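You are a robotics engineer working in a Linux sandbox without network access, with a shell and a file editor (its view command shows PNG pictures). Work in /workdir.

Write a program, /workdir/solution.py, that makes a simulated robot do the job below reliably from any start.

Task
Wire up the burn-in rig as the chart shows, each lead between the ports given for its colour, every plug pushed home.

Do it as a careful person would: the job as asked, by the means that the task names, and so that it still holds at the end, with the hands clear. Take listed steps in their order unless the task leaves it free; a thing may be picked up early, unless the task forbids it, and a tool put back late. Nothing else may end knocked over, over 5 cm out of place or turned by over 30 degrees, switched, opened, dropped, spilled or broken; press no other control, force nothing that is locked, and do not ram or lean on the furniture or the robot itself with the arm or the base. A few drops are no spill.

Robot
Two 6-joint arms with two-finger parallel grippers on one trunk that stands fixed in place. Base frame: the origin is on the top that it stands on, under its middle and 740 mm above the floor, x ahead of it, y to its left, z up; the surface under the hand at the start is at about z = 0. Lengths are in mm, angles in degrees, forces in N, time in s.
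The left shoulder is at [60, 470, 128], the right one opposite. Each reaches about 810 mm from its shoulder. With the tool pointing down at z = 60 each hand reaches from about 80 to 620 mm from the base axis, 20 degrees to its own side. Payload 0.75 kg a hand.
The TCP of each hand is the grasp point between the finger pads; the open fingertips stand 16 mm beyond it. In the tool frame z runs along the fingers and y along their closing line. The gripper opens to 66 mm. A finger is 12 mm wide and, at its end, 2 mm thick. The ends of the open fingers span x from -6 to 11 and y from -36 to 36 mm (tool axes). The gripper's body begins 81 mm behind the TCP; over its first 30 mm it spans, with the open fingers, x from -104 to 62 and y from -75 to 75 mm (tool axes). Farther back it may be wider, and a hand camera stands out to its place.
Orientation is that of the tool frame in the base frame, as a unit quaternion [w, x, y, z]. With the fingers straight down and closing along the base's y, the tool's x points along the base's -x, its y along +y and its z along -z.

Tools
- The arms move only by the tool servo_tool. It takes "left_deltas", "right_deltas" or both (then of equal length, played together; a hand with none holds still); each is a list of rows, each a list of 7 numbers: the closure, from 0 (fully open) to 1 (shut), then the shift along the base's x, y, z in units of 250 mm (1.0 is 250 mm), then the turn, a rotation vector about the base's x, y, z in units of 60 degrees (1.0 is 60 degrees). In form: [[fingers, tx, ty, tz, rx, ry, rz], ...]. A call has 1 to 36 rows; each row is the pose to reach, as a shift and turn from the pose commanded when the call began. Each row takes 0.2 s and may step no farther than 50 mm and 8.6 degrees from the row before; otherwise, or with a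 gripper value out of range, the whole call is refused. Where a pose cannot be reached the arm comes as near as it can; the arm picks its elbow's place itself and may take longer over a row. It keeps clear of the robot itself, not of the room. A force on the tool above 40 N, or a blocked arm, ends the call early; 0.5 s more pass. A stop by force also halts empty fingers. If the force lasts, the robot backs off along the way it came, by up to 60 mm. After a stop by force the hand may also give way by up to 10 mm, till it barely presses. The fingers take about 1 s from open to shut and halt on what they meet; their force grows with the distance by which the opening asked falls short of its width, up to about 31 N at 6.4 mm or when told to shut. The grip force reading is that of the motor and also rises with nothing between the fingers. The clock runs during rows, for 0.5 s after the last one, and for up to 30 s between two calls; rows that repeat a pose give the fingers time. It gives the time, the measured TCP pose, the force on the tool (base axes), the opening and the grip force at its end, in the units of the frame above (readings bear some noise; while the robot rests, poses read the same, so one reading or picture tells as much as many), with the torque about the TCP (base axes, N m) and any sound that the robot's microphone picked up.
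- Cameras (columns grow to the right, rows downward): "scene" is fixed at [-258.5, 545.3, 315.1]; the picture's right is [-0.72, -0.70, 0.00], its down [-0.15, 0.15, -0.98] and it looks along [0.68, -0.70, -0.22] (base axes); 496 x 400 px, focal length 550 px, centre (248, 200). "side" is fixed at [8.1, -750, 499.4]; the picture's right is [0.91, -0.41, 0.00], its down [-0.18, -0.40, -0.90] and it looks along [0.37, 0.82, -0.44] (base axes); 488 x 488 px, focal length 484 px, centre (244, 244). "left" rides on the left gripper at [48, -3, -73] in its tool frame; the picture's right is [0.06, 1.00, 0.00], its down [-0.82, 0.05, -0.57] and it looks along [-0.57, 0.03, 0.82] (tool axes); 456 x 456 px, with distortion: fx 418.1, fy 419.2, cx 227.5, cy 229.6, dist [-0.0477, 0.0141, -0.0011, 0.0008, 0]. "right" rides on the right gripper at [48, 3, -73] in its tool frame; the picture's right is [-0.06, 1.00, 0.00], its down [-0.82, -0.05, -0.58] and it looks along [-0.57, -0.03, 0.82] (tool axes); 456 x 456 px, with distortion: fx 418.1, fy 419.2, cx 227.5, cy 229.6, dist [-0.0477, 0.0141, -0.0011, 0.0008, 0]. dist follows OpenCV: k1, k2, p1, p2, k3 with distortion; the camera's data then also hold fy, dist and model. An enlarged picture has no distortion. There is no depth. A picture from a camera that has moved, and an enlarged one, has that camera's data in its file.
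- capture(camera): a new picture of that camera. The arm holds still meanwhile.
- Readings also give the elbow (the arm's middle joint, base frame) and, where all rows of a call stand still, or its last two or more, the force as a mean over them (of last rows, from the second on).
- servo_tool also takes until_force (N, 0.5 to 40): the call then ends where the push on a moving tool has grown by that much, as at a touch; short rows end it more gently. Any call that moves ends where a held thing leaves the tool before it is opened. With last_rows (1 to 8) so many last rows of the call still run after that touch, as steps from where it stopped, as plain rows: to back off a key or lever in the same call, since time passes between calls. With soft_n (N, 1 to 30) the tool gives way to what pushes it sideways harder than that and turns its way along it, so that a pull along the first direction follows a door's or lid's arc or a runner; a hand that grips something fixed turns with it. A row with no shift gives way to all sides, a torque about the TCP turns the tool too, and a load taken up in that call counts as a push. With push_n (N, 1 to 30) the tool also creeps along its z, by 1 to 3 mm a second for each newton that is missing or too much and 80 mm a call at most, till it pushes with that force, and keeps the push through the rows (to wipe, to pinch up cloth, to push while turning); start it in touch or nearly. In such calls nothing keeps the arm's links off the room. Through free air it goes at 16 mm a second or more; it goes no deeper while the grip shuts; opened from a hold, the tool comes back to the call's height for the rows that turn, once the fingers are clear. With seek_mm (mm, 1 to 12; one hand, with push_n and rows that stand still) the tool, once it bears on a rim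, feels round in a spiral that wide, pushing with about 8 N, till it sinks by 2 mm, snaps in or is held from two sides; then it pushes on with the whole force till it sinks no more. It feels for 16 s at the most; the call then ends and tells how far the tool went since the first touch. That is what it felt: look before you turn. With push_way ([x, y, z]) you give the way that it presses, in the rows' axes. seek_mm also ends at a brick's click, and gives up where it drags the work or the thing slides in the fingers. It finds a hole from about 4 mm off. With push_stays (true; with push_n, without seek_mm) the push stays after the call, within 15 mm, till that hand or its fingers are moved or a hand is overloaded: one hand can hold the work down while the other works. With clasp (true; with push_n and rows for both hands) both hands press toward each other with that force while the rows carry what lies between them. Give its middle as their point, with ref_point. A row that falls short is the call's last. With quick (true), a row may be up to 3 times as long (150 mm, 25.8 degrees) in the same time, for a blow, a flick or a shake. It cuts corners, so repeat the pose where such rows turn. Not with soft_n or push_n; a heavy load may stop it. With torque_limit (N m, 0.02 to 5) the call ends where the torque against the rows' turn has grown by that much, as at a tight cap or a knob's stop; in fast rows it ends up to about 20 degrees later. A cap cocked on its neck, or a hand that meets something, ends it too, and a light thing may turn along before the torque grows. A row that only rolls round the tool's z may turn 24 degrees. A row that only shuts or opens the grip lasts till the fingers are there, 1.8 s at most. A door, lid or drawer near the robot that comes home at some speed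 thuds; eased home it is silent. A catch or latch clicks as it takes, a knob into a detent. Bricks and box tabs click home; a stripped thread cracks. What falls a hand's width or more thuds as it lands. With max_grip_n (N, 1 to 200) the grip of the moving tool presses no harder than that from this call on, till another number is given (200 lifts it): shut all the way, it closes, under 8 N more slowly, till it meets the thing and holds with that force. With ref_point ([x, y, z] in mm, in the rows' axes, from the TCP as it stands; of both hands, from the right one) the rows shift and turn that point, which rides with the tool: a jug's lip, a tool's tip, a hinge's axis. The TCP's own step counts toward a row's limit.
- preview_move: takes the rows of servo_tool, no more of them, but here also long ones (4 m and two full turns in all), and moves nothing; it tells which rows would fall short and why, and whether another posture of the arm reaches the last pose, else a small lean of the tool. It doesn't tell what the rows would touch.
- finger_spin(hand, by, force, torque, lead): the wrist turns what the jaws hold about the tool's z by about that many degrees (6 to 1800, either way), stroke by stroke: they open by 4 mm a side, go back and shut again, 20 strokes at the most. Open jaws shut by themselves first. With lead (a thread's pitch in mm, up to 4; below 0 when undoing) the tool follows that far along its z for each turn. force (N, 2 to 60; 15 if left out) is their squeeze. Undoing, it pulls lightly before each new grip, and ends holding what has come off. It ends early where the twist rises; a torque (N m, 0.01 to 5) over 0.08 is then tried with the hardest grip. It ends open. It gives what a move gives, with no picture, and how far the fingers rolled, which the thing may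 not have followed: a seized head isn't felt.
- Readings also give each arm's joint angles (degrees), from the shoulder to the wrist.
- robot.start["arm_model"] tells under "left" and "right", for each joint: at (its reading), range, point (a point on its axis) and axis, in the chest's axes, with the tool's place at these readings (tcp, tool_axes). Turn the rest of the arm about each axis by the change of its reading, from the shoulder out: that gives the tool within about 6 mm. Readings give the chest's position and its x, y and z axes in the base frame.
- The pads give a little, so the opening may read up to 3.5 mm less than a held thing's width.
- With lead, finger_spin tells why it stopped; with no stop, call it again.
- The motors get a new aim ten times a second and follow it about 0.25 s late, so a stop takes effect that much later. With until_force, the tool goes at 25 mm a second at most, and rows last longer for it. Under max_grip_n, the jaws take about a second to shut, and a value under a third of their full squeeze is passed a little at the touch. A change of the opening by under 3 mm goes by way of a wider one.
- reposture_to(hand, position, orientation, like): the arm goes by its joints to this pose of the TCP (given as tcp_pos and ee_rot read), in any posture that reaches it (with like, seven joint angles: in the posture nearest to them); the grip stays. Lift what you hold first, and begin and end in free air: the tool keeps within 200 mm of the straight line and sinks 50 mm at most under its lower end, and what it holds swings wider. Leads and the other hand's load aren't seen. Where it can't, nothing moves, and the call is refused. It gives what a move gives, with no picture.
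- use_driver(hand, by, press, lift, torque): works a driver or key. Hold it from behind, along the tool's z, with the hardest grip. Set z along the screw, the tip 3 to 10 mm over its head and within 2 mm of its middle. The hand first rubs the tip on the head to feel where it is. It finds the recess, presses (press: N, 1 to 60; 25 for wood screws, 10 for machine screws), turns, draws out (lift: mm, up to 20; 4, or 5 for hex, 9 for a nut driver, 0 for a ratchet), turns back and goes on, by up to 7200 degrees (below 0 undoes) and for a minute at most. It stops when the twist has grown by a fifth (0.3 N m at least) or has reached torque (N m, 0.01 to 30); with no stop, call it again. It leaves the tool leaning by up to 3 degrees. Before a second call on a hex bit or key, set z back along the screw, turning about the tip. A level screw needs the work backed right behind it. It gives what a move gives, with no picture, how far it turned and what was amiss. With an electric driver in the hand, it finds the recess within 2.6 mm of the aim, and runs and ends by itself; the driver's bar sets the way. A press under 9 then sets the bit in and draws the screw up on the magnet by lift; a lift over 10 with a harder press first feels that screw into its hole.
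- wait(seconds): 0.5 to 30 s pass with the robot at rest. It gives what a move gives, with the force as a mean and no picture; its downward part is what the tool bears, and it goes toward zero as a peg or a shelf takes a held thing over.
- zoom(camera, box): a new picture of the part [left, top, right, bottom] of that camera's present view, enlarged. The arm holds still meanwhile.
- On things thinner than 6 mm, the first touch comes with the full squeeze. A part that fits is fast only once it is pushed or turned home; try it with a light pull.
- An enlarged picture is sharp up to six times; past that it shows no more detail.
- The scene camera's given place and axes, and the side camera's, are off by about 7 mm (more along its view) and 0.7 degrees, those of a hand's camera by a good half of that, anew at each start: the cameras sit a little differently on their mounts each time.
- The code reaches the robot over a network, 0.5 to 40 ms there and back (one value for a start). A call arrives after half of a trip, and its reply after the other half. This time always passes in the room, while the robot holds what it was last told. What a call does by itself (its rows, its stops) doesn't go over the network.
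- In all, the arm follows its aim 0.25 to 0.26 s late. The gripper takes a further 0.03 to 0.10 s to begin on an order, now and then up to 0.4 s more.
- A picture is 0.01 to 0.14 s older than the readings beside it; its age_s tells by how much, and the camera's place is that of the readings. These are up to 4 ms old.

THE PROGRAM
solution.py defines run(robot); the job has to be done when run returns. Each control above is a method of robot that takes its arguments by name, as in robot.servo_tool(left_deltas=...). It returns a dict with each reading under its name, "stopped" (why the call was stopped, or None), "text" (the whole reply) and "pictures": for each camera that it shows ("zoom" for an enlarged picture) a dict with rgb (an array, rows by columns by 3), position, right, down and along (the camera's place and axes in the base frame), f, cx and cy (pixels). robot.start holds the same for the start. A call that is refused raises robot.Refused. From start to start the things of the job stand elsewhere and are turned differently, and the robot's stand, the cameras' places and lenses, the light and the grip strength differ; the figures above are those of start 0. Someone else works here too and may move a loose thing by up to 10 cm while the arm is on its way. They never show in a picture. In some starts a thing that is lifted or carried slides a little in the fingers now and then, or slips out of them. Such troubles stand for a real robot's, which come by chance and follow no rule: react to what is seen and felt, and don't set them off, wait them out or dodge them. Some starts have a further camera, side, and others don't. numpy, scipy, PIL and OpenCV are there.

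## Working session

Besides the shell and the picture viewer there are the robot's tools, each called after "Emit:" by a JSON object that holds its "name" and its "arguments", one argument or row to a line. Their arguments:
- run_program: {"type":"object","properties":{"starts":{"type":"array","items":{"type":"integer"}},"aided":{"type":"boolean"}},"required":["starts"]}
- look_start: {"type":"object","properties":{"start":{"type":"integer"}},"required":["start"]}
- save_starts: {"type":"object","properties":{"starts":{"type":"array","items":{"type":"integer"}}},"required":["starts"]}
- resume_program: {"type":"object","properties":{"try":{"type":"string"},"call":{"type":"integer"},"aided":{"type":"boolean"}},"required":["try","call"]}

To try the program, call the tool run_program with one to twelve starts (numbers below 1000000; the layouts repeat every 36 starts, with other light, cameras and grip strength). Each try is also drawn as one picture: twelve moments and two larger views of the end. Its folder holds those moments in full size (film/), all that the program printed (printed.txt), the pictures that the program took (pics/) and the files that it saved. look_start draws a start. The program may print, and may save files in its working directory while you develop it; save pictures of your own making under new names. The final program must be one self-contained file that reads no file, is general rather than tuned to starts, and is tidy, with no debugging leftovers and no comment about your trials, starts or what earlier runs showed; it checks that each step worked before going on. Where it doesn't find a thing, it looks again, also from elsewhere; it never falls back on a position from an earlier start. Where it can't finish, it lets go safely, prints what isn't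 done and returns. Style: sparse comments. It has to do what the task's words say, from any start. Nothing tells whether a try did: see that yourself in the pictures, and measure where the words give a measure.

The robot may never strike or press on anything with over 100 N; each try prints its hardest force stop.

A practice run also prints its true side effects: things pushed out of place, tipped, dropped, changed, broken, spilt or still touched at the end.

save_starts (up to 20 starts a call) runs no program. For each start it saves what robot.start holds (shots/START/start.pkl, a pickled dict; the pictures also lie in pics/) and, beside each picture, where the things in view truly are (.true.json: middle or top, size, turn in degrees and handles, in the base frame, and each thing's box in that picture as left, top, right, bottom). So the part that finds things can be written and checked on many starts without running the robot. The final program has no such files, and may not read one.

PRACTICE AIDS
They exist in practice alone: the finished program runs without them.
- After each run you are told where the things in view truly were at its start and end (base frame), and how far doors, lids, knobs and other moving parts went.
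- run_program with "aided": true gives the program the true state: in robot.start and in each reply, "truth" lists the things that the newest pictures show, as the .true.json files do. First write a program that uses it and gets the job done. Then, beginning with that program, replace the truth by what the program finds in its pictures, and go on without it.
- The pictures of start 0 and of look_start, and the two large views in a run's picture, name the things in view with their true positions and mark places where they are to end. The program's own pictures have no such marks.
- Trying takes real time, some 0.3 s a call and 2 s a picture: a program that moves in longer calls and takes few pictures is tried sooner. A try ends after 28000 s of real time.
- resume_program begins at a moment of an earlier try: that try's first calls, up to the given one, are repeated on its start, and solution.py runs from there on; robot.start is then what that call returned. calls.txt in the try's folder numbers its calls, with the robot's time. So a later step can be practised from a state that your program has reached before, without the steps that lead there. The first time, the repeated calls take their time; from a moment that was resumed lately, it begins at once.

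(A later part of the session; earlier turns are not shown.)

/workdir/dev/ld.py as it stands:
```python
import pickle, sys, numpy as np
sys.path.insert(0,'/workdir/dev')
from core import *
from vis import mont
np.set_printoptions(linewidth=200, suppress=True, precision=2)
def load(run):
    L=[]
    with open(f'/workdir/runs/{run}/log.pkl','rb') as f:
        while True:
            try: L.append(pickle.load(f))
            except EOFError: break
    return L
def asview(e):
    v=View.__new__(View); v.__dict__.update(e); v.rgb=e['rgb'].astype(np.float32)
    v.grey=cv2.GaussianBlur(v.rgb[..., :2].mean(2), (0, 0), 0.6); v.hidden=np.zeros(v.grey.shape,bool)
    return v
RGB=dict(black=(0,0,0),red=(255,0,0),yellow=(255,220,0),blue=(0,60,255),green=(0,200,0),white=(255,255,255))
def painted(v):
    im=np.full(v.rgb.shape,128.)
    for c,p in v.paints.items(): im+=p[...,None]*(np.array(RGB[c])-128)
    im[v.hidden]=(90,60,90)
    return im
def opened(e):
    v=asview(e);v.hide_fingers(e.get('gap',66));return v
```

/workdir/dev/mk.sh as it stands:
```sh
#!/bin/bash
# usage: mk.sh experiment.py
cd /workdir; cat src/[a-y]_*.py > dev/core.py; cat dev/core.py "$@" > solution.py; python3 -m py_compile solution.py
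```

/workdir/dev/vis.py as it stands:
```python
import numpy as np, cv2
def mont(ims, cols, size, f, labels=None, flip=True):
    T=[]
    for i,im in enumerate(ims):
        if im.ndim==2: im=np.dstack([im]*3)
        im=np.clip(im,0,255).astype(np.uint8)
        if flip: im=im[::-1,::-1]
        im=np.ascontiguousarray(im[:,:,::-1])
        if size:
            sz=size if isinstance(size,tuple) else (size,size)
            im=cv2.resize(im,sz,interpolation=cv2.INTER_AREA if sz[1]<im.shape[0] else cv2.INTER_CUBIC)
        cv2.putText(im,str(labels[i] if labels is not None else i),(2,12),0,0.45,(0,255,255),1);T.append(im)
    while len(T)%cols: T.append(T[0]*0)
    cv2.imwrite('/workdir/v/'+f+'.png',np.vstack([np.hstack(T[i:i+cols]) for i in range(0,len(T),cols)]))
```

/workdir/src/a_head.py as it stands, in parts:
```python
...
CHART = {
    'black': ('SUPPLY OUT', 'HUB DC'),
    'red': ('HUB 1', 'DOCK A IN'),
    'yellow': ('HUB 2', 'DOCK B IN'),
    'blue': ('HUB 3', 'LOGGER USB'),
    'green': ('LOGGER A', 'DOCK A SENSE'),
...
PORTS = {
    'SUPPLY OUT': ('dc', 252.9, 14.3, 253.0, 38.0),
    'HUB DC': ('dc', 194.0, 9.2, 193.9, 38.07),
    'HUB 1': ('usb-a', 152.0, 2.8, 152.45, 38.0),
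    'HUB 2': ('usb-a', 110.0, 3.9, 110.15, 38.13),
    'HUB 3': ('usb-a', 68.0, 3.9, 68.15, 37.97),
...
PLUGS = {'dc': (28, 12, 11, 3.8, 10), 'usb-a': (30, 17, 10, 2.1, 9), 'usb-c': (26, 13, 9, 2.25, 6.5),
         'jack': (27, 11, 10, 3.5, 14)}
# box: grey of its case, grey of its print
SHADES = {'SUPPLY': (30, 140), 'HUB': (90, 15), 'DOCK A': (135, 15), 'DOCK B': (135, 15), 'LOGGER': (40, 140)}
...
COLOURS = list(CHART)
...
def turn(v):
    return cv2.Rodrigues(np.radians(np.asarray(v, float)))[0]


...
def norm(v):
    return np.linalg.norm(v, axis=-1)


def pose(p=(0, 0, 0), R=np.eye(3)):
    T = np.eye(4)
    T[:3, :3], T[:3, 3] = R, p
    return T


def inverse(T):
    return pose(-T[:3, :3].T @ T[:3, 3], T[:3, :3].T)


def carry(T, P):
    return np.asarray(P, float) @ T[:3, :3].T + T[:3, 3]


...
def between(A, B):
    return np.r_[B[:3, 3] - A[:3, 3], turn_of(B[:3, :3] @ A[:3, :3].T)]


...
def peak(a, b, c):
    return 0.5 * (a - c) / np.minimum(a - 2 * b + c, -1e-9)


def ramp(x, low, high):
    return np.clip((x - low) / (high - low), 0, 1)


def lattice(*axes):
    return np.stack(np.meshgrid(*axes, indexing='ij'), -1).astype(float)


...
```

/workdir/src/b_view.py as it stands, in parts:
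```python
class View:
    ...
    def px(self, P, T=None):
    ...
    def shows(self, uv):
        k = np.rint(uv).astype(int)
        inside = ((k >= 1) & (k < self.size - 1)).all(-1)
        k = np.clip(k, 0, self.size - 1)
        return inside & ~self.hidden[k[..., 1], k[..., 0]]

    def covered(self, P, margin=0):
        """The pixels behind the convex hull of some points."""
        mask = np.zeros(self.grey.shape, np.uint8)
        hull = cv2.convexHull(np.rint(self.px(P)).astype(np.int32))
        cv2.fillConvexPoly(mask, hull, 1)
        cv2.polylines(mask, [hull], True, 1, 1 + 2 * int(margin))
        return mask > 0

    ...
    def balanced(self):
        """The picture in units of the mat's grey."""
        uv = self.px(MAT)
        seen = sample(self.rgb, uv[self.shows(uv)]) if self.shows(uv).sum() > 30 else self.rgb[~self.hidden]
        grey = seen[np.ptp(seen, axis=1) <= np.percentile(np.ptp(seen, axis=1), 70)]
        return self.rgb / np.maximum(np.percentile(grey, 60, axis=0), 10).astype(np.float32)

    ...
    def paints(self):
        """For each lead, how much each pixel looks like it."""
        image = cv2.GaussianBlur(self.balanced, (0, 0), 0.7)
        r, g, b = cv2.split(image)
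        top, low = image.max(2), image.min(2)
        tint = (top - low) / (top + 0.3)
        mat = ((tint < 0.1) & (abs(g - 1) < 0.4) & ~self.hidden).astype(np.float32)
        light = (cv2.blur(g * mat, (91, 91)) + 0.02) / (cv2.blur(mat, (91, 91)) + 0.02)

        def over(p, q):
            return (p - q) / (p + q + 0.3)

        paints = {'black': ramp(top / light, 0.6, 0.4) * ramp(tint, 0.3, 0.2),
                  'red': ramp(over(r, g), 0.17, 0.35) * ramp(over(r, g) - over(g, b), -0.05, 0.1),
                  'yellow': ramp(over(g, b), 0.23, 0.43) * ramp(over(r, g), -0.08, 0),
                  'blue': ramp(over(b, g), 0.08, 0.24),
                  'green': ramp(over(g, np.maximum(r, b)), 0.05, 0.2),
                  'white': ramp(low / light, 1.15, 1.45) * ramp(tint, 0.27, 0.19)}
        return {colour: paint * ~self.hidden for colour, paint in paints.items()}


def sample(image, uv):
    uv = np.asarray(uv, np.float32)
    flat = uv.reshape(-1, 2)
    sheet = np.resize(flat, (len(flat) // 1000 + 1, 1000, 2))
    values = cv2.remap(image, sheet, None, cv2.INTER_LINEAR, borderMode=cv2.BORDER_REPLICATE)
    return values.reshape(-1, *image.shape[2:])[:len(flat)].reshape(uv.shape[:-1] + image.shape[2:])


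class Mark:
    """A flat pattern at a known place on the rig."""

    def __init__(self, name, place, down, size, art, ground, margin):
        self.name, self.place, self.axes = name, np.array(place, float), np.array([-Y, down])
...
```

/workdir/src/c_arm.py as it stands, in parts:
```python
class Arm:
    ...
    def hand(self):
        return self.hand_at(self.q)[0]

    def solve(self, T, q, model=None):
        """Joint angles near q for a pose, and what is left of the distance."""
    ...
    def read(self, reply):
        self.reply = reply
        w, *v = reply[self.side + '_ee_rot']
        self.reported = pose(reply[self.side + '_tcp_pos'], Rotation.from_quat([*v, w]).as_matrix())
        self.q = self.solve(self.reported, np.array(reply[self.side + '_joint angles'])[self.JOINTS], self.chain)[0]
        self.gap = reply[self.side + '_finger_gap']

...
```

View /workdir/v/z1.png

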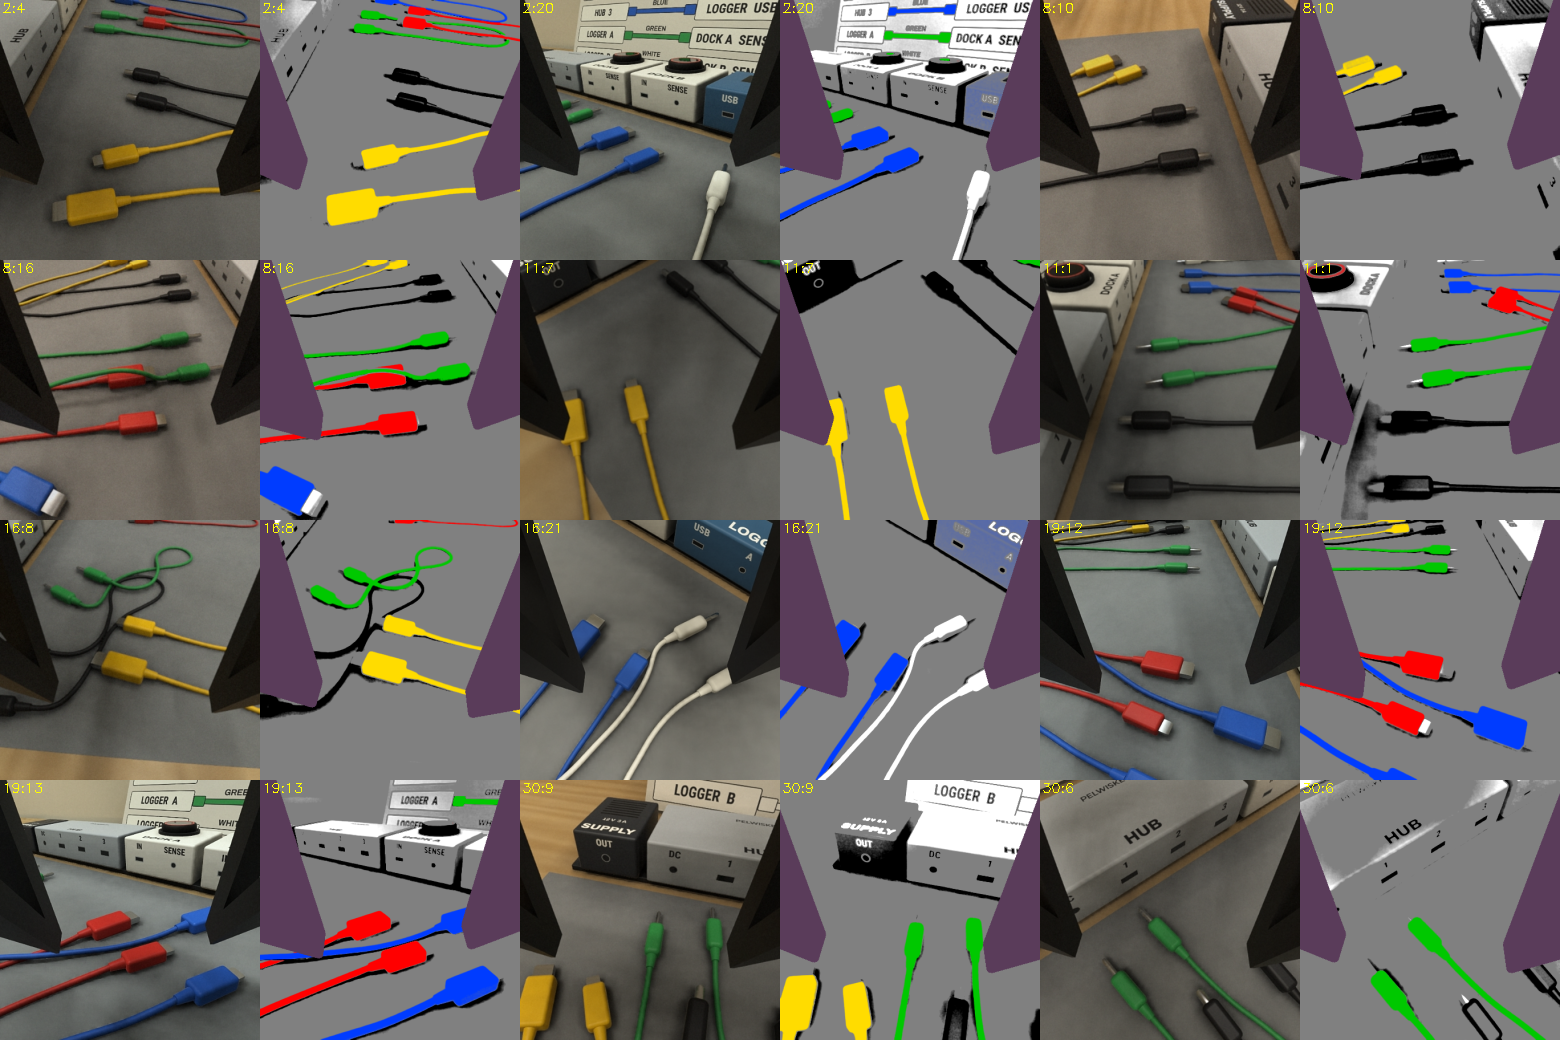

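```bash
cd /workdir && cat > src/d_plug.py <<'E'
class Plug:
    """A plug at pose T: origin where the metal tip leaves the body, x along the tip, y across the wide side."""

    def __init__(self, colour, kind, T):
        self.colour, self.kind, self.T = colour, kind, T
        self.length, self.width, self.height, self.radius, self.tip = PLUGS[kind]
        self.core = np.array([self.length, self.width, self.height]) / 2 - self.radius
        self.centre = -X * self.length / 2
        self.middle = carry(T, self.centre)
        self.yaw = np.degrees(np.arctan2(T[1, 0], T[0, 0]))
        self.match = self.fill = 0.0

    def at(self, T):
        return Plug(self.colour, self.kind, T)

    def shifted(self, d):
        """Its pose after a small move about its middle, in its own axes."""
        R = turn(d[3:])
        return self.T @ pose(d[:3] + self.centre - R @ self.centre, R)

    def boot_radius(self, x):
        return np.interp(x + self.length, [-BOOT, 0], [2.2, 3.2])

    def clearance(self, P):
        """Distance of points in its own frame from its body and boot."""
        out = abs(P - self.centre) - self.core
        body = norm(np.maximum(out, 0)) + np.minimum(out.max(-1), 0) - self.radius
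        x = np.clip(P[..., 0], -self.length - BOOT, -self.length)
        return np.minimum(body, norm(P - x[..., None] * X) - self.boot_radius(x))

    def outline(self, eye, step):
        """Points and normals of its outline as seen from eye, all in its own frame."""
        corners = self.centre + self.core * lattice(*[(-1, 1)] * 3).reshape(8, 3)
        along = unit(self.centre - eye)
        flat = (corners - eye) / ((corners - eye) @ along)[:, None] @ np.linalg.svd([along])[2][1:].T
        a = corners[cv2.convexHull(flat.astype(np.float32), returnPoints=False).ravel()]
        b = np.roll(a, -1, 0)
        n = unit(np.cross(a - eye, b - eye))
        n *= np.sign(((a - self.centre) * n).sum(1, keepdims=True))
        points, normals = [a], [unit(n + np.roll(n, 1, 0))]
        for k, count in enumerate(np.ceil(norm(b - a) / step).astype(int)):
            points.append(a[k] + (b[k] - a[k]) * (np.arange(count)[:, None] + 0.5) / count)
            normals.append(np.tile(n[k], (count, 1)))
        normals = np.vstack(normals)
        points = np.vstack(points) + self.radius * normals
        x = np.arange(-self.length - BOOT + 1, -self.length - 1, step)[:, None]
        for side in unit(np.cross([X, -X], eye)):
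            points = np.vstack([points, x * X + self.boot_radius(x) * side])
            normals = np.vstack([normals, 0 * x + side])
        rays = (points + normals)[:, None] + unit(points - eye)[:, None] * np.arange(-21, 22, 3)[:, None]
        free = self.clearance(rays).min(1) > 0.5
        return points[free], normals[free]

    def edges(self, view, reach):
        """Outline points, where the picture shows them within reach mm, and their normals in mm per pixel."""
        P, N = self.outline(carry(inverse(self.T), view.T[:3, 3]), 1.2)
        uv = view.px(carry(self.T, P))
        n = view.px(carry(self.T, P + N)) - uv
        shown = view.shows(uv + n) & view.shows(uv - n)
        P, uv, n = P[shown], uv[shown], n[shown]
        steps = np.linspace(-reach, reach, 41)
        fall = -np.gradient(sample(view.contrast(self.colour), uv[:, None] + steps[:, None] * n[:, None]), steps, axis=1)
        k = (fall * (1 - 0.5 * (steps / reach) ** 2)).argmax(1).clip(1, 39)
        before, top, after = (fall[np.arange(len(k)), k + i] for i in (-1, 0, 1))
        uv = uv + n * (steps[k] + peak(before, top, after).clip(-1, 1) * reach / 20)[:, None]
        return P, uv, n / norm(n)[:, None] ** 2 * ramp(top, 0.08, 0.4)[:, None]

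    def fitted(self, views, spread, reaches=(3.5, 2, 1.2)):
        """The plug moved, by about spread at most, to where its outline meets the edges in the views."""
        d, plug = np.zeros(6), self
        for reach in reaches:
            edges = [plug.edges(view, reach) for view in views]

            def misses(d):
                T = self.shifted(d)
                return np.concatenate([((v.px(carry(T, P)) - uv) * n).sum(1) for v, (P, uv, n) in zip(views, edges)])

            miss = misses(d)
            J = np.array([misses(d + e) - miss for e in np.eye(6) * 0.05]).T / 0.05
            prior = np.diag((0.5 / np.array(spread)) ** 2)
            for scale in reach * np.array([0.6, 0.4, 0.3, 0.2, 0.2, 0.2]):
                W = J.T / (1 + (miss / scale) ** 2)
                step = -np.linalg.solve(W @ J + prior, W @ miss + prior @ d)
                d, miss = d + step, miss + J @ step
            plug = self.at(self.shifted(d))
        sharp = np.concatenate([norm(n) > 0 for _, _, n in edges])
        plug.match = (sharp & (abs(miss) < 0.5)).sum() / max(len(miss), 30)
        plug.fill = plug.filled(views)
        return plug

    def filled(self, views):
        """How much of its body shows in its colour, where nothing else is in front."""
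        P = carry(self.T, self.centre + self.core * lattice(np.linspace(-1, 1, 9), *[(-1, 0, 1)] * 2).reshape(-1, 3))
        own = sum(sample(v.paints[self.colour], v.px(P)) @ v.shows(v.px(P)) for v in views)
        bare = sum(sample(v.bare, v.px(P)) @ v.shows(v.px(P)) for v in views)
        return own / max(own + bare, 0.5 * len(P))


def spot(views, colour, kind, place, roll=0):
    """The best match for a plug lying near a place, and its score."""
    plug = Plug(colour, kind, np.eye(4))
    z = (plug.width if roll else plug.height) / 2
    grid = lattice(np.arange(-plug.length - BOOT, 5, 1.6), np.arange(-16, 16.1, 1.6), [0]).reshape(-1, 3)
    turns = np.array([turn(Z * yaw) for yaw in range(0, 360, 10)])
    shifts = lattice(*[np.arange(-8, 9, 2)] * 2, [z]).reshape(-1, 3) + [*place[:2], 0]
    cells = (grid - plug.centre) @ turns.transpose(0, 2, 1)
    cells = (cells[:, None, :, :2] + (shifts[:, None, :2] - place[:2]) + 48)[..., ::-1].astype(np.float32)
    score = weight = 0
    for view in views:
        uv = view.px(lattice(*[np.arange(-48, 49)] * 2, [z])[:, :, 0] + [*place[:2], 0])
        shown = view.shows(uv)
        seen = shown[34:63, 34:63].mean()
        if seen < 0.5:
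            continue
        rays = (view.T[:3, 3] - shifts.mean(0)) @ turns
        rays = grid[:, None] + (rays / rays[:, 2:])[:, None, None] * np.linspace(-z + 1.5, z - 1.5, 3)[:, None]
        gap = plug.clearance(rays @ turn(X * roll)).min(-1)
        inside, around = ramp(gap, 0.5, -1) * np.where(grid[:, 0] < -plug.length - 2, 2, 1), ramp(gap, 0, 1.5) * (gap < 4)
        own, bare = (sample(sample(image, uv) * shown, cells) for image in (view.paints[colour], view.bare))
        score = score + ((own - bare) @ inside[..., None] - own @ around[..., None])[..., 0] / inside.sum(1).mean()
        weight += seen
    if not weight:
        return plug, 0.0
    k, j = np.unravel_index(score.argmax(), score.shape)
    return plug.at(pose(shifts[j] - turns[k] @ plug.centre, turns[k] @ turn(X * roll))), score[k, j] / weight


def blobs(views, colour, middle, reach):
    """Places on the bench where the views show a lump of this colour."""
    grid = lattice(np.arange(middle[0] - reach, min(middle[0] + reach, -8), 1.5),
                   np.arange(middle[1] - reach, middle[1] + reach, 1.5), [5])[:, :, 0]
    total = count = 0
    for view in views:
        uv = view.px(grid)
        shown = view.shows(uv) * ramp(unit(view.T[:3, 3] - grid)[..., 2], 0.4, 0.6)
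        total, count = total + sample(view.paints[colour], uv) * shown, count + shown
    lumps = cv2.GaussianBlur(total / np.maximum(count, 0.8), (0, 0), 3.5)
    tops = (lumps == ndimage.maximum_filter(lumps, 13)) & (lumps > 0.42)
    return grid[tops][np.argsort(-lumps[tops])][:6]


def find_plugs(views, colour, middle, reach):
    """The plugs of this colour that lie on the bench within reach of a place, the surest first."""
    kinds = {PORTS[port][0] for port in CHART[colour]}
    found = []
    for place in blobs(views, colour, middle, reach):
        for kind in kinds:
            for roll in (0, 90) if 'usb' in kind else (0,):
                plug, score = spot(views, colour, kind, place, roll)
                if score > 0.3:
                    plug = plug.fitted(views, [5, 5, 1, 5, 3, 10])
                    plug.score = score
                    found.append((plug.match * plug.fill + 0.3 * score - roll / 1000, plug))
    plugs = []
    for _, plug in sorted(found, key=lambda f: -f[0]):
        if plug.match > 0.45 and plug.fill > 0.6 and all(norm(plug.middle - p.middle) > 13 for p in plugs):
            plugs.append(plug)
    return plugs


E
python3 - <<'E'
s=open('/workdir/src/a_head.py').read()
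s=s.replace("# box: grey of its case","BOOT, CABLE = 12.0, 1.75\n# box: grey of its case")
s=s.replace('def pose(','def unit(v):\n    return v / np.maximum(norm(v), 1e-9)[..., None]\n\n\ndef pose(')
open('/workdir/src/a_head.py','w').write(s)
s=open('/workdir/src/b_view.py').read()
s=s.replace('''paints.items()}
''','''paints.items()}

    @cached_property
    def bare(self):
        """How much each pixel shows no lead at all."""
        return (1 - np.max(list(self.paints.values()), 0)) * ~self.hidden

    def contrast(self, colour):
        """A picture that falls off at the outline of a plug of this colour."""
        if colour == 'black':
            return -np.log(cv2.GaussianBlur(self.grey, (0, 0), 0.8) + 8)
        if colour == 'white':
            return 1.5 * cv2.GaussianBlur(self.balanced.min(2), (0, 0), 0.8)
        return self.paints[colour]
''')
open('/workdir/src/b_view.py','w').write(s)
E
dev/mk.sh; cat > dev/p1.py <<'E'
import sys,time; sys.path.insert(0,'/workdir/dev')
from ld import *
def show(p): return f"{p.colour} {p.kind} {p.middle.round(1)} yaw {p.yaw:.1f} roll {np.degrees(np.arctan2(p.T[2,1],p.T[2,2])):.0f} pitch {np.degrees(np.arcsin(p.T[2,0])):.0f} m {p.match:.2f} f {p.fill:.2f} s {getattr(p,'score',0):.2f}"
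if __name__=='__main__':
  for s in map(int,sys.argv[1:]):
    L=load(f'009_start{s}')
    V=[opened(e) for e in L if e['tag']=='survey']
    t=time.time()
    for c in CHART:
        for p in find_plugs(V,c,[-150,0],480): print(s,show(p))
    print(time.time()-t)
E
python3 dev/p1.py 8 16 30
```

```text
8 black dc [-54.3 154.8   5.5] yaw 6.2 roll -2 pitch -1 m 0.94 f 0.96 s 0.74
8 black dc [-50.7 109.    5.4] yaw 3.7 roll -7 pitch -2 m 0.97 f 0.94 s 0.63
8 red usb-c [-113.9  -65.1    4.6] yaw 2.9 roll 3 pitch 0 m 0.97 f 1.00 s 0.73
8 red usb-a [-119.5  -19.2    4.7] yaw 5.2 roll -3 pitch -0 m 0.79 f 0.98 s 0.71
8 yellow usb-a [-121.6  236.1    4.6] yaw 25.3 roll -0 pitch -0 m 0.94 f 1.00 s 0.79
8 yellow usb-c [-90.  216.1   4.3] yaw 25.9 roll 2 pitch 0 m 0.83 f 1.00 s 0.74
8 blue usb-c [-195.6 -151.5    4.5] yaw -27.7 roll 3 pitch 0 m 0.99 f 1.00 s 0.81
8 blue usb-a [-181.4 -106.5    5.3] yaw -26.2 roll 1 pitch -2 m 0.97 f 1.00 s 0.78
8 green jack [-71.9  25.5   4.9] yaw 9.2 roll 5 pitch 2 m 0.98 f 1.00 s 0.87
8 green jack [-64.9 -20.1   5. ] yaw 8.8 roll 2 pitch 1 m 0.96 f 1.00 s 0.79
8 white jack [-148.8 -239.9    4.9] yaw -26.8 roll 3 pitch -0 m 0.97 f 1.00 s 0.67
8 white jack [-128.3 -199.1    5.1] yaw -27.5 roll -3 pitch 1 m 0.93 f 1.00 s 0.64
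9.793560266494751
16 black dc [-43.2 243.7   5.9] yaw 2.1 roll -6 pitch 1 m 0.77 f 0.96 s 0.61
16 black dc [-42.6 289.8   4. ] yaw 6.8 roll 0 pitch 0 m 0.71 f 0.96 s 0.56
16 black dc [ -48.5 -379.8    5.5] yaw 111.4 roll -0 pitch -1 m 0.61 f 1.00 s 0.58
16 red usb-a [-130.2  -45.5    5.4] yaw 7.0 roll 3 pitch -1 m 0.93 f 1.00 s 0.82
16 red usb-c [-122.8  -91.2    4.9] yaw 6.2 roll -1 pitch -0 m 0.93 f 1.00 s 0.77
16 yellow usb-c [-132.2  206.6    5.2] yaw -13.7 roll 7 pitch 1 m 0.62 f 0.98 s 0.66
16 yellow usb-a [-122.5  251.6    5.1] yaw -13.0 roll -0 pitch -1 m 0.56 f 0.97 s 0.71
16 blue usb-a [-119.2 -148.4    4.3] yaw 4.5 roll 2 pitch 0 m 0.99 f 1.00 s 0.80
16 blue usb-c [-113.7 -194.2    4. ] yaw 4.3 roll 3 pitch -0 m 0.82 f 0.99 s 0.80
16 green jack [-81.8 132.2   5.5] yaw -31.7 roll 4 pitch -2 m 0.93 f 1.00 s 0.81
16 green jack [-57.6 170.8   5.3] yaw -31.0 roll 5 pitch 0 m 0.90 f 1.00 s 0.82
16 white jack [ -58.4 -207.3    5.3] yaw -22.9 roll -5 pitch -1 m 0.92 f 1.00 s 0.64
16 white jack [ -76.3 -249.4    5. ] yaw -22.9 roll 3 pitch -1 m 0.86 f 1.00 s 0.59
10.803296327590942
30 black dc [-107.9  109.7    4.9] yaw -0.6 roll 5 pitch -1 m 0.95 f 0.95 s 0.78
30 black dc [-108.9  158.5    5.6] yaw -0.1 roll -3 pitch -0 m 0.89 f 0.94 s 0.69
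30 black dc [ -90.6 -387.7    5.4] yaw 164.2 roll -0 pitch 0 m 0.59 f 1.00 s 0.84
30 black dc [  -6.2 -427.5    5.7] yaw -32.4 roll -2 pitch 0 m 0.59 f 1.00 s 0.84
30 black dc [ -48.6 -380.9    5.6] yaw 100.1 roll 0 pitch -0 m 0.63 f 1.00 s 0.55
30 red usb-a [-93.3 -11.4   5.3] yaw -6.8 roll 0 pitch -0 m 0.94 f 1.00 s 0.81
30 red usb-c [-96.7 -57.5   4.6] yaw -7.0 roll -1 pitch 1 m 0.95 f 1.00 s 0.75
30 yellow usb-c [-112.7  214.4    4.4] yaw 30.6 roll 2 pitch -2 m 0.95 f 1.00 s 0.85
30 yellow usb-a [-119.5  248.6    3.8] yaw 19.4 roll -1 pitch -1 m 0.88 f 0.97 s 0.88
30 blue usb-a [ -76.  -133.     5.2] yaw -22.0 roll 2 pitch 0 m 0.98 f 1.00 s 0.84
30 blue usb-c [ -91.5 -176.4    4.6] yaw -21.8 roll 2 pitch -0 m 0.97 f 1.00 s 0.77
30 green jack [-59.  194.3   5.3] yaw 6.7 roll 3 pitch 1 m 0.98 f 1.00 s 0.76
30 green jack [-42.8 153.9   5.4] yaw 7.0 roll -3 pitch 1 m 0.97 f 1.00 s 0.77
30 white jack [-118.7 -258.5    5.2] yaw -30.9 roll 1 pitch 1 m 0.93 f 1.00 s 0.73
30 white jack [ -95.5 -218.4    6.5] yaw -30.5 roll 1 pitch -2 m 0.75 f 1.00 s 0.60
9.297877550125122
```

```bash
cd /workdir && cat > dev/p2.py <<'E'
from p1 import *
from collections import defaultdict
def draw(v,p,im=None,col=(255,0,255)):
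    im=v.rgb.copy() if im is None else im
    P,N=p.outline(carry(inverse(p.T),v.T[:3,3]),1.2)
    for q in v.px(carry(p.T,P)): cv2.circle(im,tuple(np.rint(q).astype(int)),1 if v.f[0]>600 else 0,col,-1)
    return im
def groups(s):
    G=defaultdict(list)
    for e in load(f'009_start{s}'):
        if e['tag']=='near': G[(e['side'],*e['p'])].append(e)
    return G
if __name__=='__main__':
  for s in map(int,sys.argv[1:]):
    for k,E in groups(s).items():
        V=[opened(e) for e in E][:3];mid=carry(E[0]['base'],k[1:])-8*X
        t=time.time()
        print(s,k,len(V),[show(p) for c in CHART for p in find_plugs(V,c,mid,20)],round(time.time()-t,1))
E
python3 dev/p2.py 11 16 30; cat > /tmp/a.py <<'E'
import sys; sys.path.insert(0,'/workdir/dev')
from p2 import *
L=load('008_start0');ims=[]
kind=None
for e in L:
    if e['tag']=='above': colour,kind=('black','dc') if kind is None else ('yellow','usb-a')
    if e['tag'] in ('frontz','in-12','in-11','in8','in7','front'):
        v=asview(e);G=e['G'];p=Plug(colour,kind,v.hand@inverse(G))
        q=p.fitted([v],[3,.5,3,1,10,1],(2.5,1.2,.7))
        print(e['tag'],between(p.T,q.T),q.match,q.fill);ims.append(draw(v,q))
mont(ims,4,380,'z1')
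E
python3 /tmp/a.py
```

```text
11 ('left', 433.0, -53.0, 5.0) 1 ['green jack [-43.1  27.9   4.8] yaw 15.7 roll 0 pitch -0 m 0.98 f 1.00 s 0.90'] 0.2
11 ('left', 433.0, 32.0, 6.0) 3 ['black dc [-41.9 115.    5.3] yaw 5.0 roll 6 pitch -0 m 0.95 f 0.95 s 0.72'] 0.4
11 ('left', 356.0, 174.0, 5.0) 3 ['yellow usb-c [-115.6  258.1    4.1] yaw -22.5 roll -5 pitch -0 m 0.92 f 1.00 s 0.82'] 1.7
11 ('right', 433.0, 32.0, 6.0) 2 ['black dc [-41.9 115.    5.5] yaw 6.4 roll -1 pitch -1 m 0.95 f 0.89 s 0.74'] 0.2
11 ('right', 433.0, -53.0, 5.0) 3 ['green jack [-43.5  28.1   4.9] yaw 16.9 roll -0 pitch 1 m 0.96 f 1.00 s 0.83'] 0.3
11 ('right', 334.0, -175.0, 5.0) 3 ['red usb-c [-138.9  -90.7    4.5] yaw -30.0 roll -0 pitch 0 m 0.92 f 1.00 s 0.92'] 1.7
11 ('right', 403.0, -225.0, 5.0) 3 ['blue usb-c [ -70.1 -143.     4.4] yaw 8.9 roll -1 pitch 1 m 0.97 f 1.00 s 0.82'] 0.8
16 ('left', 394.0, 45.0, 5.0) 3 ['green jack [-82.1 132.2   5.5] yaw -32.3 roll -1 pitch -1 m 0.96 f 1.00 s 0.77'] 0.3
16 ('left', 341.0, 123.0, 5.0) 3 ['yellow usb-c [-132.2  206.8    4.7] yaw -13.6 roll 9 pitch 1 m 0.89 f 1.00 s 0.76'] 0.7
16 ('left', 351.0, 168.0, 5.0) 3 ['yellow usb-a [-122.7  252.     4.8] yaw -13.5 roll 8 pitch 0 m 0.90 f 1.00 s 0.82'] 0.6
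16 ('right', 394.0, 45.0, 5.0) 2 ['green jack [-82.4 132.    5.6] yaw -31.0 roll -2 pitch -2 m 0.89 f 1.00 s 0.82'] 0.2
16 ('right', 351.0, -174.0, 5.0) 3 ['red usb-c [-122.8  -91.1    4.4] yaw 6.7 roll -2 pitch 1 m 0.98 f 1.00 s 0.84'] 0.7
16 ('right', 359.0, -276.0, 5.0) 3 ['blue usb-c [-114.2 -193.9    4.5] yaw 4.4 roll -0 pitch 1 m 0.96 f 1.00 s 0.82'] 0.6
30 ('left', 381.0, -45.0, 5.0) 3 ['red usb-a [-93.  -11.6   4.8] yaw -6.7 roll 2 pitch -0 m 0.94 f 1.00 s 0.89'] 0.6
30 ('left', 434.0, 121.0, 5.0) 3 ['green jack [-42.6 153.8   4.9] yaw 7.3 roll -2 pitch 1 m 0.96 f 1.00 s 0.80'] 0.2
30 ('left', 418.0, 162.0, 5.0) 3 ['green jack [-58.9 194.5   4.8] yaw 6.7 roll 1 pitch 0 m 0.98 f 1.00 s 0.85'] 0.3
30 ('left', 353.0, 217.0, 5.0) 3 ['yellow usb-a [-120.5  248.5    4.6] yaw 19.2 roll 3 pitch -1 m 0.92 f 1.00 s 0.90'] 0.7
30 ('right', 381.0, -45.0, 5.0) 3 ['red usb-a [-93.5 -11.7   5.4] yaw -7.2 roll -2 pitch 0 m 0.91 f 1.00 s 0.82'] 0.7
30 ('right', 398.0, -167.0, 5.0) 3 ['blue usb-a [ -76.6 -133.     5.5] yaw -22.0 roll -1 pitch 0 m 0.89 f 1.00 s 0.90'] 0.7
front [ 2.71  0.12 -1.88 -0.01 -1.06  0.04] 0.984375 0.95449066
frontz [ 1.99  0.11 -1.28 -0.02 -1.69  0.24] 0.9666666666666667 0.0041616526
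in-12 [ 1.95  0.11 -1.27 -0.02 -1.57  0.22] 0.9666666666666667 0.003528607
in8 [ 1.81  0.24 -0.92 -0.01 -2.11  0.48] 0.95 0.0013828247
front [ 1.28 -0.08 -1.78  0.03  0.33 -0.3 ] 0.9886363636363636 1.0
frontz [ 1.6   0.05 -2.01  0.05  0.05 -0.08] 1.0 1.0
in-11 [ 1.6   0.02 -1.94  0.05  0.   -0.11] 0.9876543209876543 1.0
in7 [ 1.62  0.19 -1.23  0.01 -2.19  0.3 ] 1.0 1.0
```

View /workdir/v/z1.png

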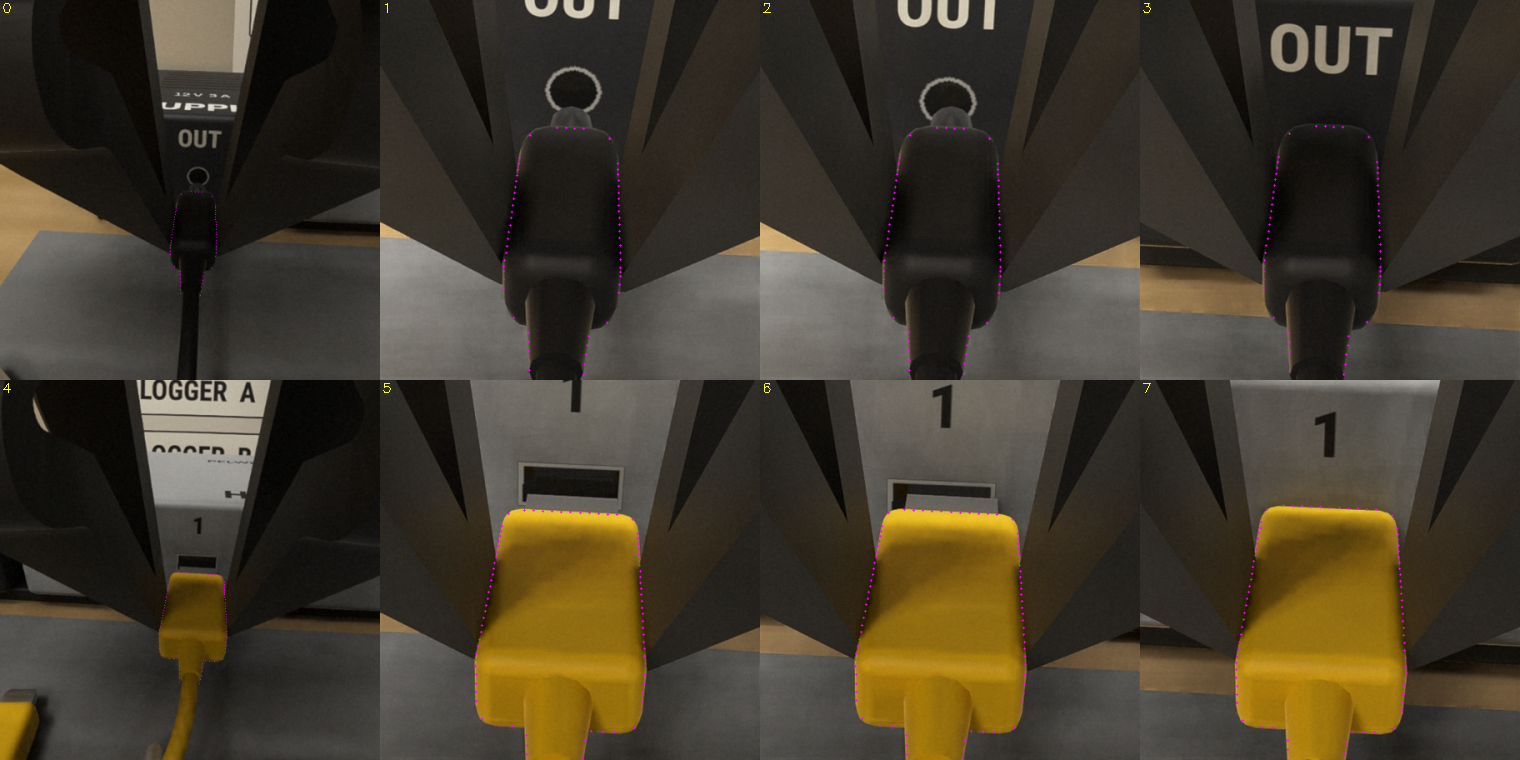

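```bash
cd /workdir && cat > src/e_clutter.py <<'E'
class Clutter:
    """What lies around a place: points along the cables' middles, from views in several directions, and the plugs."""

    def __init__(self, views, middle, plugs, reach=70):
        self.plugs = plugs
        grid = lattice(np.arange(middle[0] - reach, min(middle[0] + reach, -12)),
                       np.arange(middle[1] - reach, middle[1] + reach), np.arange(CABLE, 34))
        score = np.zeros((len(COLOURS), *grid.shape[:3]), np.float32)
        votes = np.zeros(score.shape, np.uint8)
        for view in views:
            uv = view.px(grid)
            scale = norm(view.T[:3, 3] - middle) / view.f[0]
            behind = view.hidden.copy()
            behind[[0, -1]] = behind[:, [0, -1]] = True
            for plug in plugs:
                behind |= view.covered(plug.skin, 1.2 / scale) & (view.paints[plug.colour] + view.paints['black'] > 0.3)
            for k, colour in enumerate(COLOURS):
                own = (view.paints[colour] > 0.5) & ~behind
                if not own.any():
                    continue
                depth = cv2.distanceTransform(own.astype(np.uint8), cv2.DIST_L2, 5) * scale
                depth = cv2.GaussianBlur(np.minimum(depth, 2.2), (0, 0), 0.8)
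                others = np.max([p for c, p in view.paints.items() if c not in (colour, 'black')], 0) > 0.5
                value = sample(np.where(behind | others, 0, np.where(own, depth - 0.7, -5)).astype(np.float32), uv)
                score[k] += value
                votes[k] += value > 0.3
        score *= votes >= 2
        best = ndimage.maximum_filter(score, (1, 3, 3, 7))
        kept = np.argwhere((score > 1.3) & (score > 0.85 * best))
        self.colours, self.points = np.array(COLOURS)[kept[:, 0]], grid[tuple(kept[:, 1:].T)]


E
python3 - <<'E'
s=open('/workdir/src/d_plug.py').read()
s=s.replace('''    def boot_radius(''','''    @cached_property
    def skin(self):
        """Points all over its body."""
        P = lattice(np.linspace(-1, 1, 13), *[np.linspace(-1, 1, 5)] * 2).reshape(-1, 3)
        P = P[abs(P).max(1) == 1] * (self.core + self.radius)
        inner = P.clip(-self.core, self.core)
        return carry(self.T, self.centre + inner + self.radius * unit(P - inner))

    def boot_radius(''')
open('/workdir/src/d_plug.py','w').write(s)
E
dev/mk.sh; cat > dev/p3.py <<'E'
from p2 import *
def topview(C,mid,half=70,k=4):
    im=np.full((2*half*k,2*half*k,3),110,np.uint8);side=im.copy()
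    for im_,f in ((im,0),(side,1)):
        def at(p): return (int((mid[1]+half-p[1])*k),int((mid[0]+half-p[0])*k))
        for p in C.plugs:
            cv2.fillConvexPoly(im_,cv2.convexHull(np.array([at(q) for q in p.skin])),tuple(int(x*.6+50) for x in RGB[p.colour]))
        for i in np.argsort(C.points[:,2]):
            p=C.points[i]
            col=RGB[C.colours[i]] if not f else tuple(int(x) for x in cv2.applyColorMap(np.uint8([[min(255,p[2]*14)]]),cv2.COLORMAP_JET)[0,0,::-1])
            cv2.circle(im_,at(p),2,col,-1)
    return [im[::-1,::-1],side[::-1,::-1]]
if __name__=='__main__':
  ims=[]
  for s,i in ((8,4),(16,1),(16,5),(30,1),(2,3)):
    k,E=list(groups(s).items())[i]
    V=[opened(e) for e in E][:3];mid=carry(E[0]['base'],k[1:])-8*X
    P=[p for c in CHART for p in find_plugs(V,c,mid,70)]
    t=time.time();C=Clutter(V,mid,P);print(time.time()-t,len(C.points),len(V))
    ims+=[v.rgb for v in (V*2)[:3]]+topview(C,mid)
  mont(ims,5,300,'z1')
E
python3 dev/p3.py
```

```text
0.39904093742370605 568 3
0.29964566230773926 827 3
0.2624673843383789 283 3
0.22877049446105957 278 3
0.32103729248046875 713 3
```

View /workdir/v/z1.png

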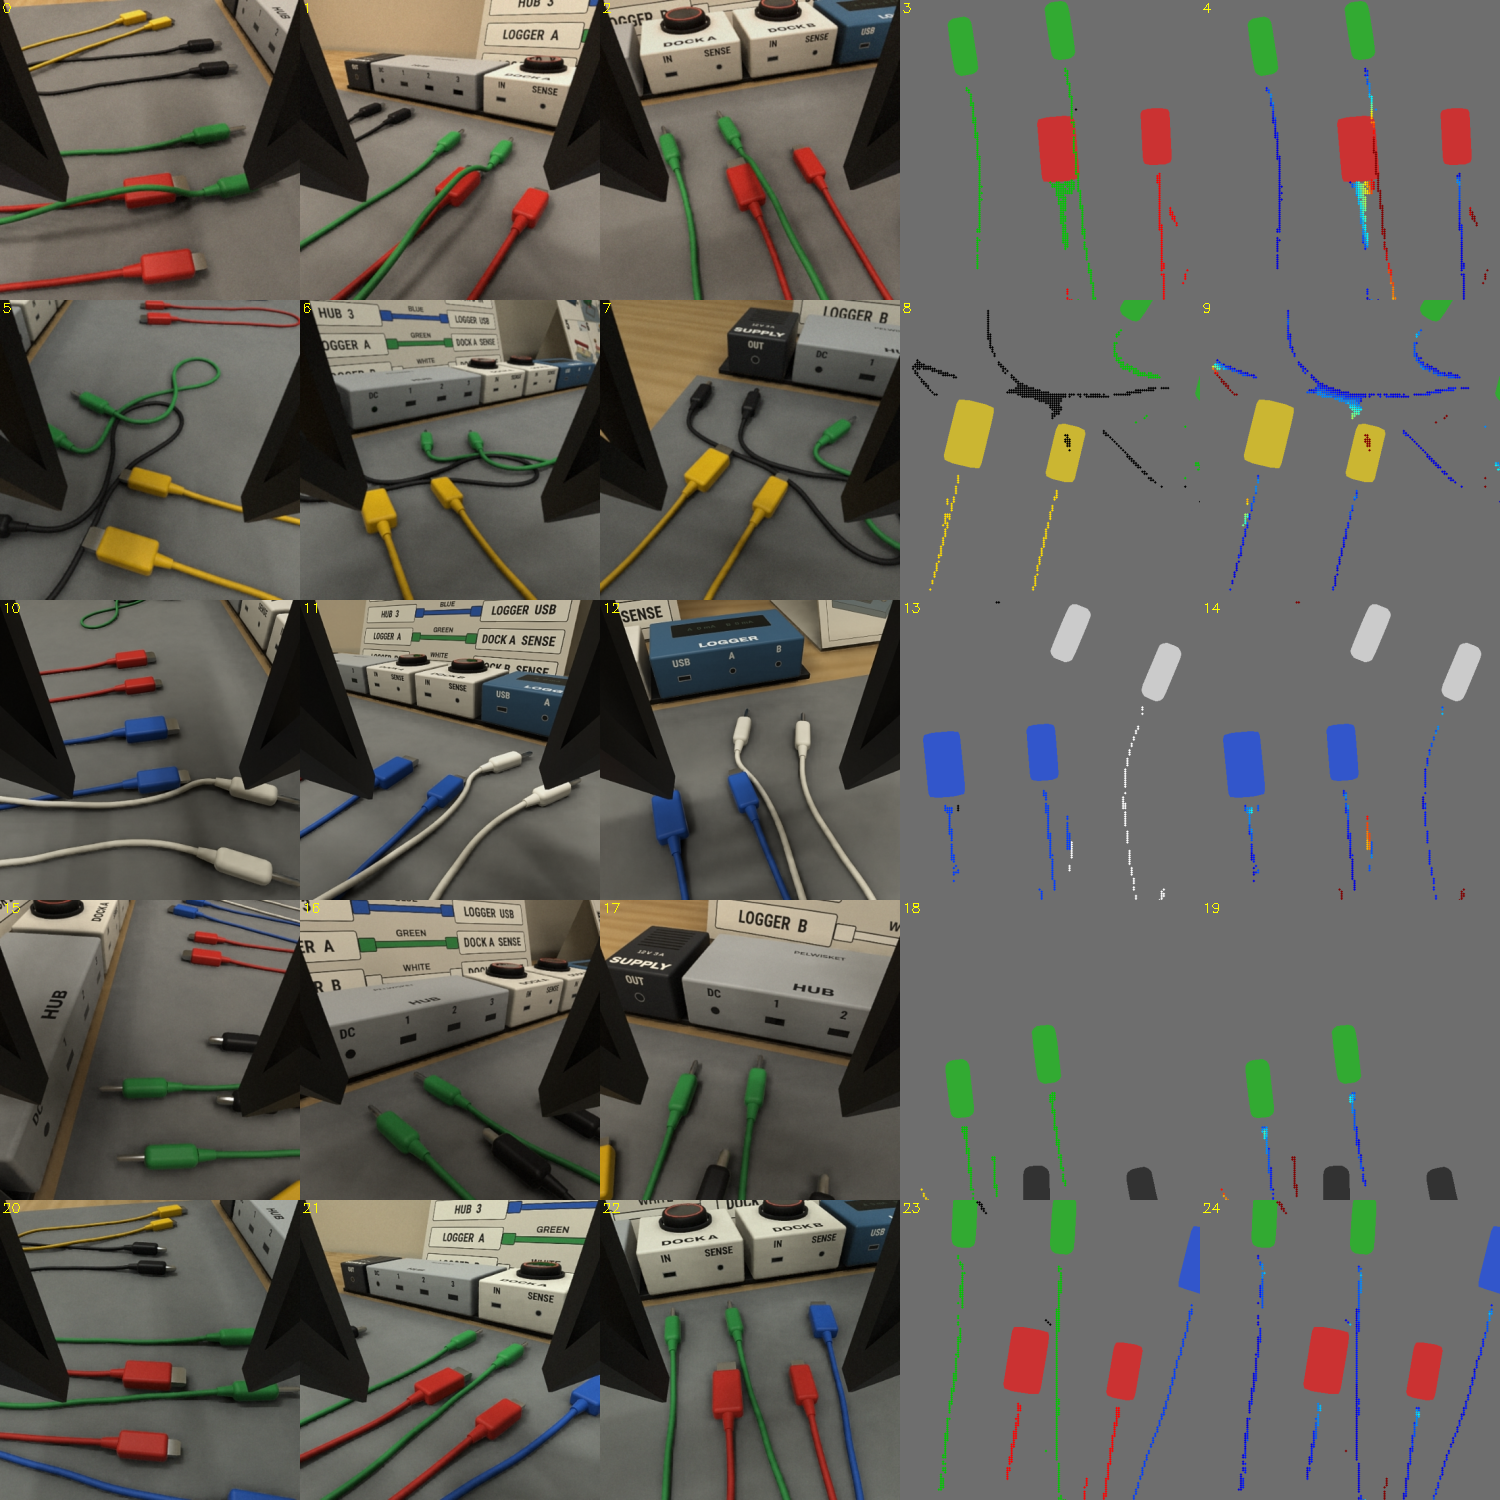

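```bash
cd /workdir && cat > src/e_clutter.py <<'E'
def cable_points(views, colour, grid, pixels, plugs):
    """The points of the grid that lie in the middle of a cable of this colour in the views."""
    values = []
    for view, uv in zip(views, pixels):
        scale = norm(view.T[:3, 3] - grid.mean(0)) / view.f[0]
        others = np.max([p for c, p in view.paints.items() if c != colour], 0) > 0.5
        blind = view.hidden.copy()
        blind[[0, -1]] = blind[:, [0, -1]] = True
        for plug in plugs:
            if plug.colour == colour:
                blind |= view.covered(plug.skin, 1.2 / scale)
        own = (view.paints[colour] > 0.5) & ~blind & ~others
        inside, outside = (cv2.distanceTransform(m.astype(np.uint8), cv2.DIST_L2, 5) * scale for m in (own, ~own))
        blind |= cv2.dilate((inside > 5).astype(np.uint8), np.ones([int(11 / scale)] * 2)) > 0
        value = np.clip(cv2.GaussianBlur(np.minimum(inside - outside, 1.8), (0, 0), 0.8) + 0.3, -4, 2)
        values.append(sample(np.where(blind, 0, np.where(others, np.maximum(value, -0.3), value)), uv))
    values = np.array(values)
    kept = np.flatnonzero((values.sum(0) > 2.4 + 0.2 * len(views)) & ((values > 1.2).sum(0) >= 2))
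    score, votes = values[:, kept].sum(0), values[:, kept] > 0.5
    wins = np.zeros(len(kept))
    for view, uv, vote in zip(views, pixels, votes):
        best = np.zeros(view.grey.shape, np.float32)
        at = tuple(np.rint(uv[kept][vote]).astype(int).T[::-1])
        np.maximum.at(best, at, score[vote])
        wins[vote] += score[vote] > 0.87 * cv2.dilate(best, np.ones((5, 5)))[at]
    return grid[kept[wins >= np.maximum(2, votes.sum(0) - 1)]]


class Clutter:
    """What lies around a place: points along the cables' middles, and the plugs."""

    def __init__(self, views, middle, plugs, reach=70):
        self.plugs = plugs
        grid = lattice(np.arange(middle[0] - reach, min(middle[0] + reach, -12)),
                       np.arange(middle[1] - reach, middle[1] + reach), np.arange(CABLE, 34)).reshape(-1, 3)
        pixels = [view.px(grid).astype(np.float32) for view in views]
        cables = [cable_points(views, colour, grid, pixels, plugs) for colour in COLOURS]
        self.colours, self.points = np.repeat(COLOURS, [len(c) for c in cables]), np.vstack(cables)


E
dev/mk.sh; python3 dev/p3.py
```

```text
0.5398280620574951 799 3
0.5544247627258301 1605 3
0.5960750579833984 629 3
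0.4143211841583252 468 3
0.6884651184082031 1291 3
```

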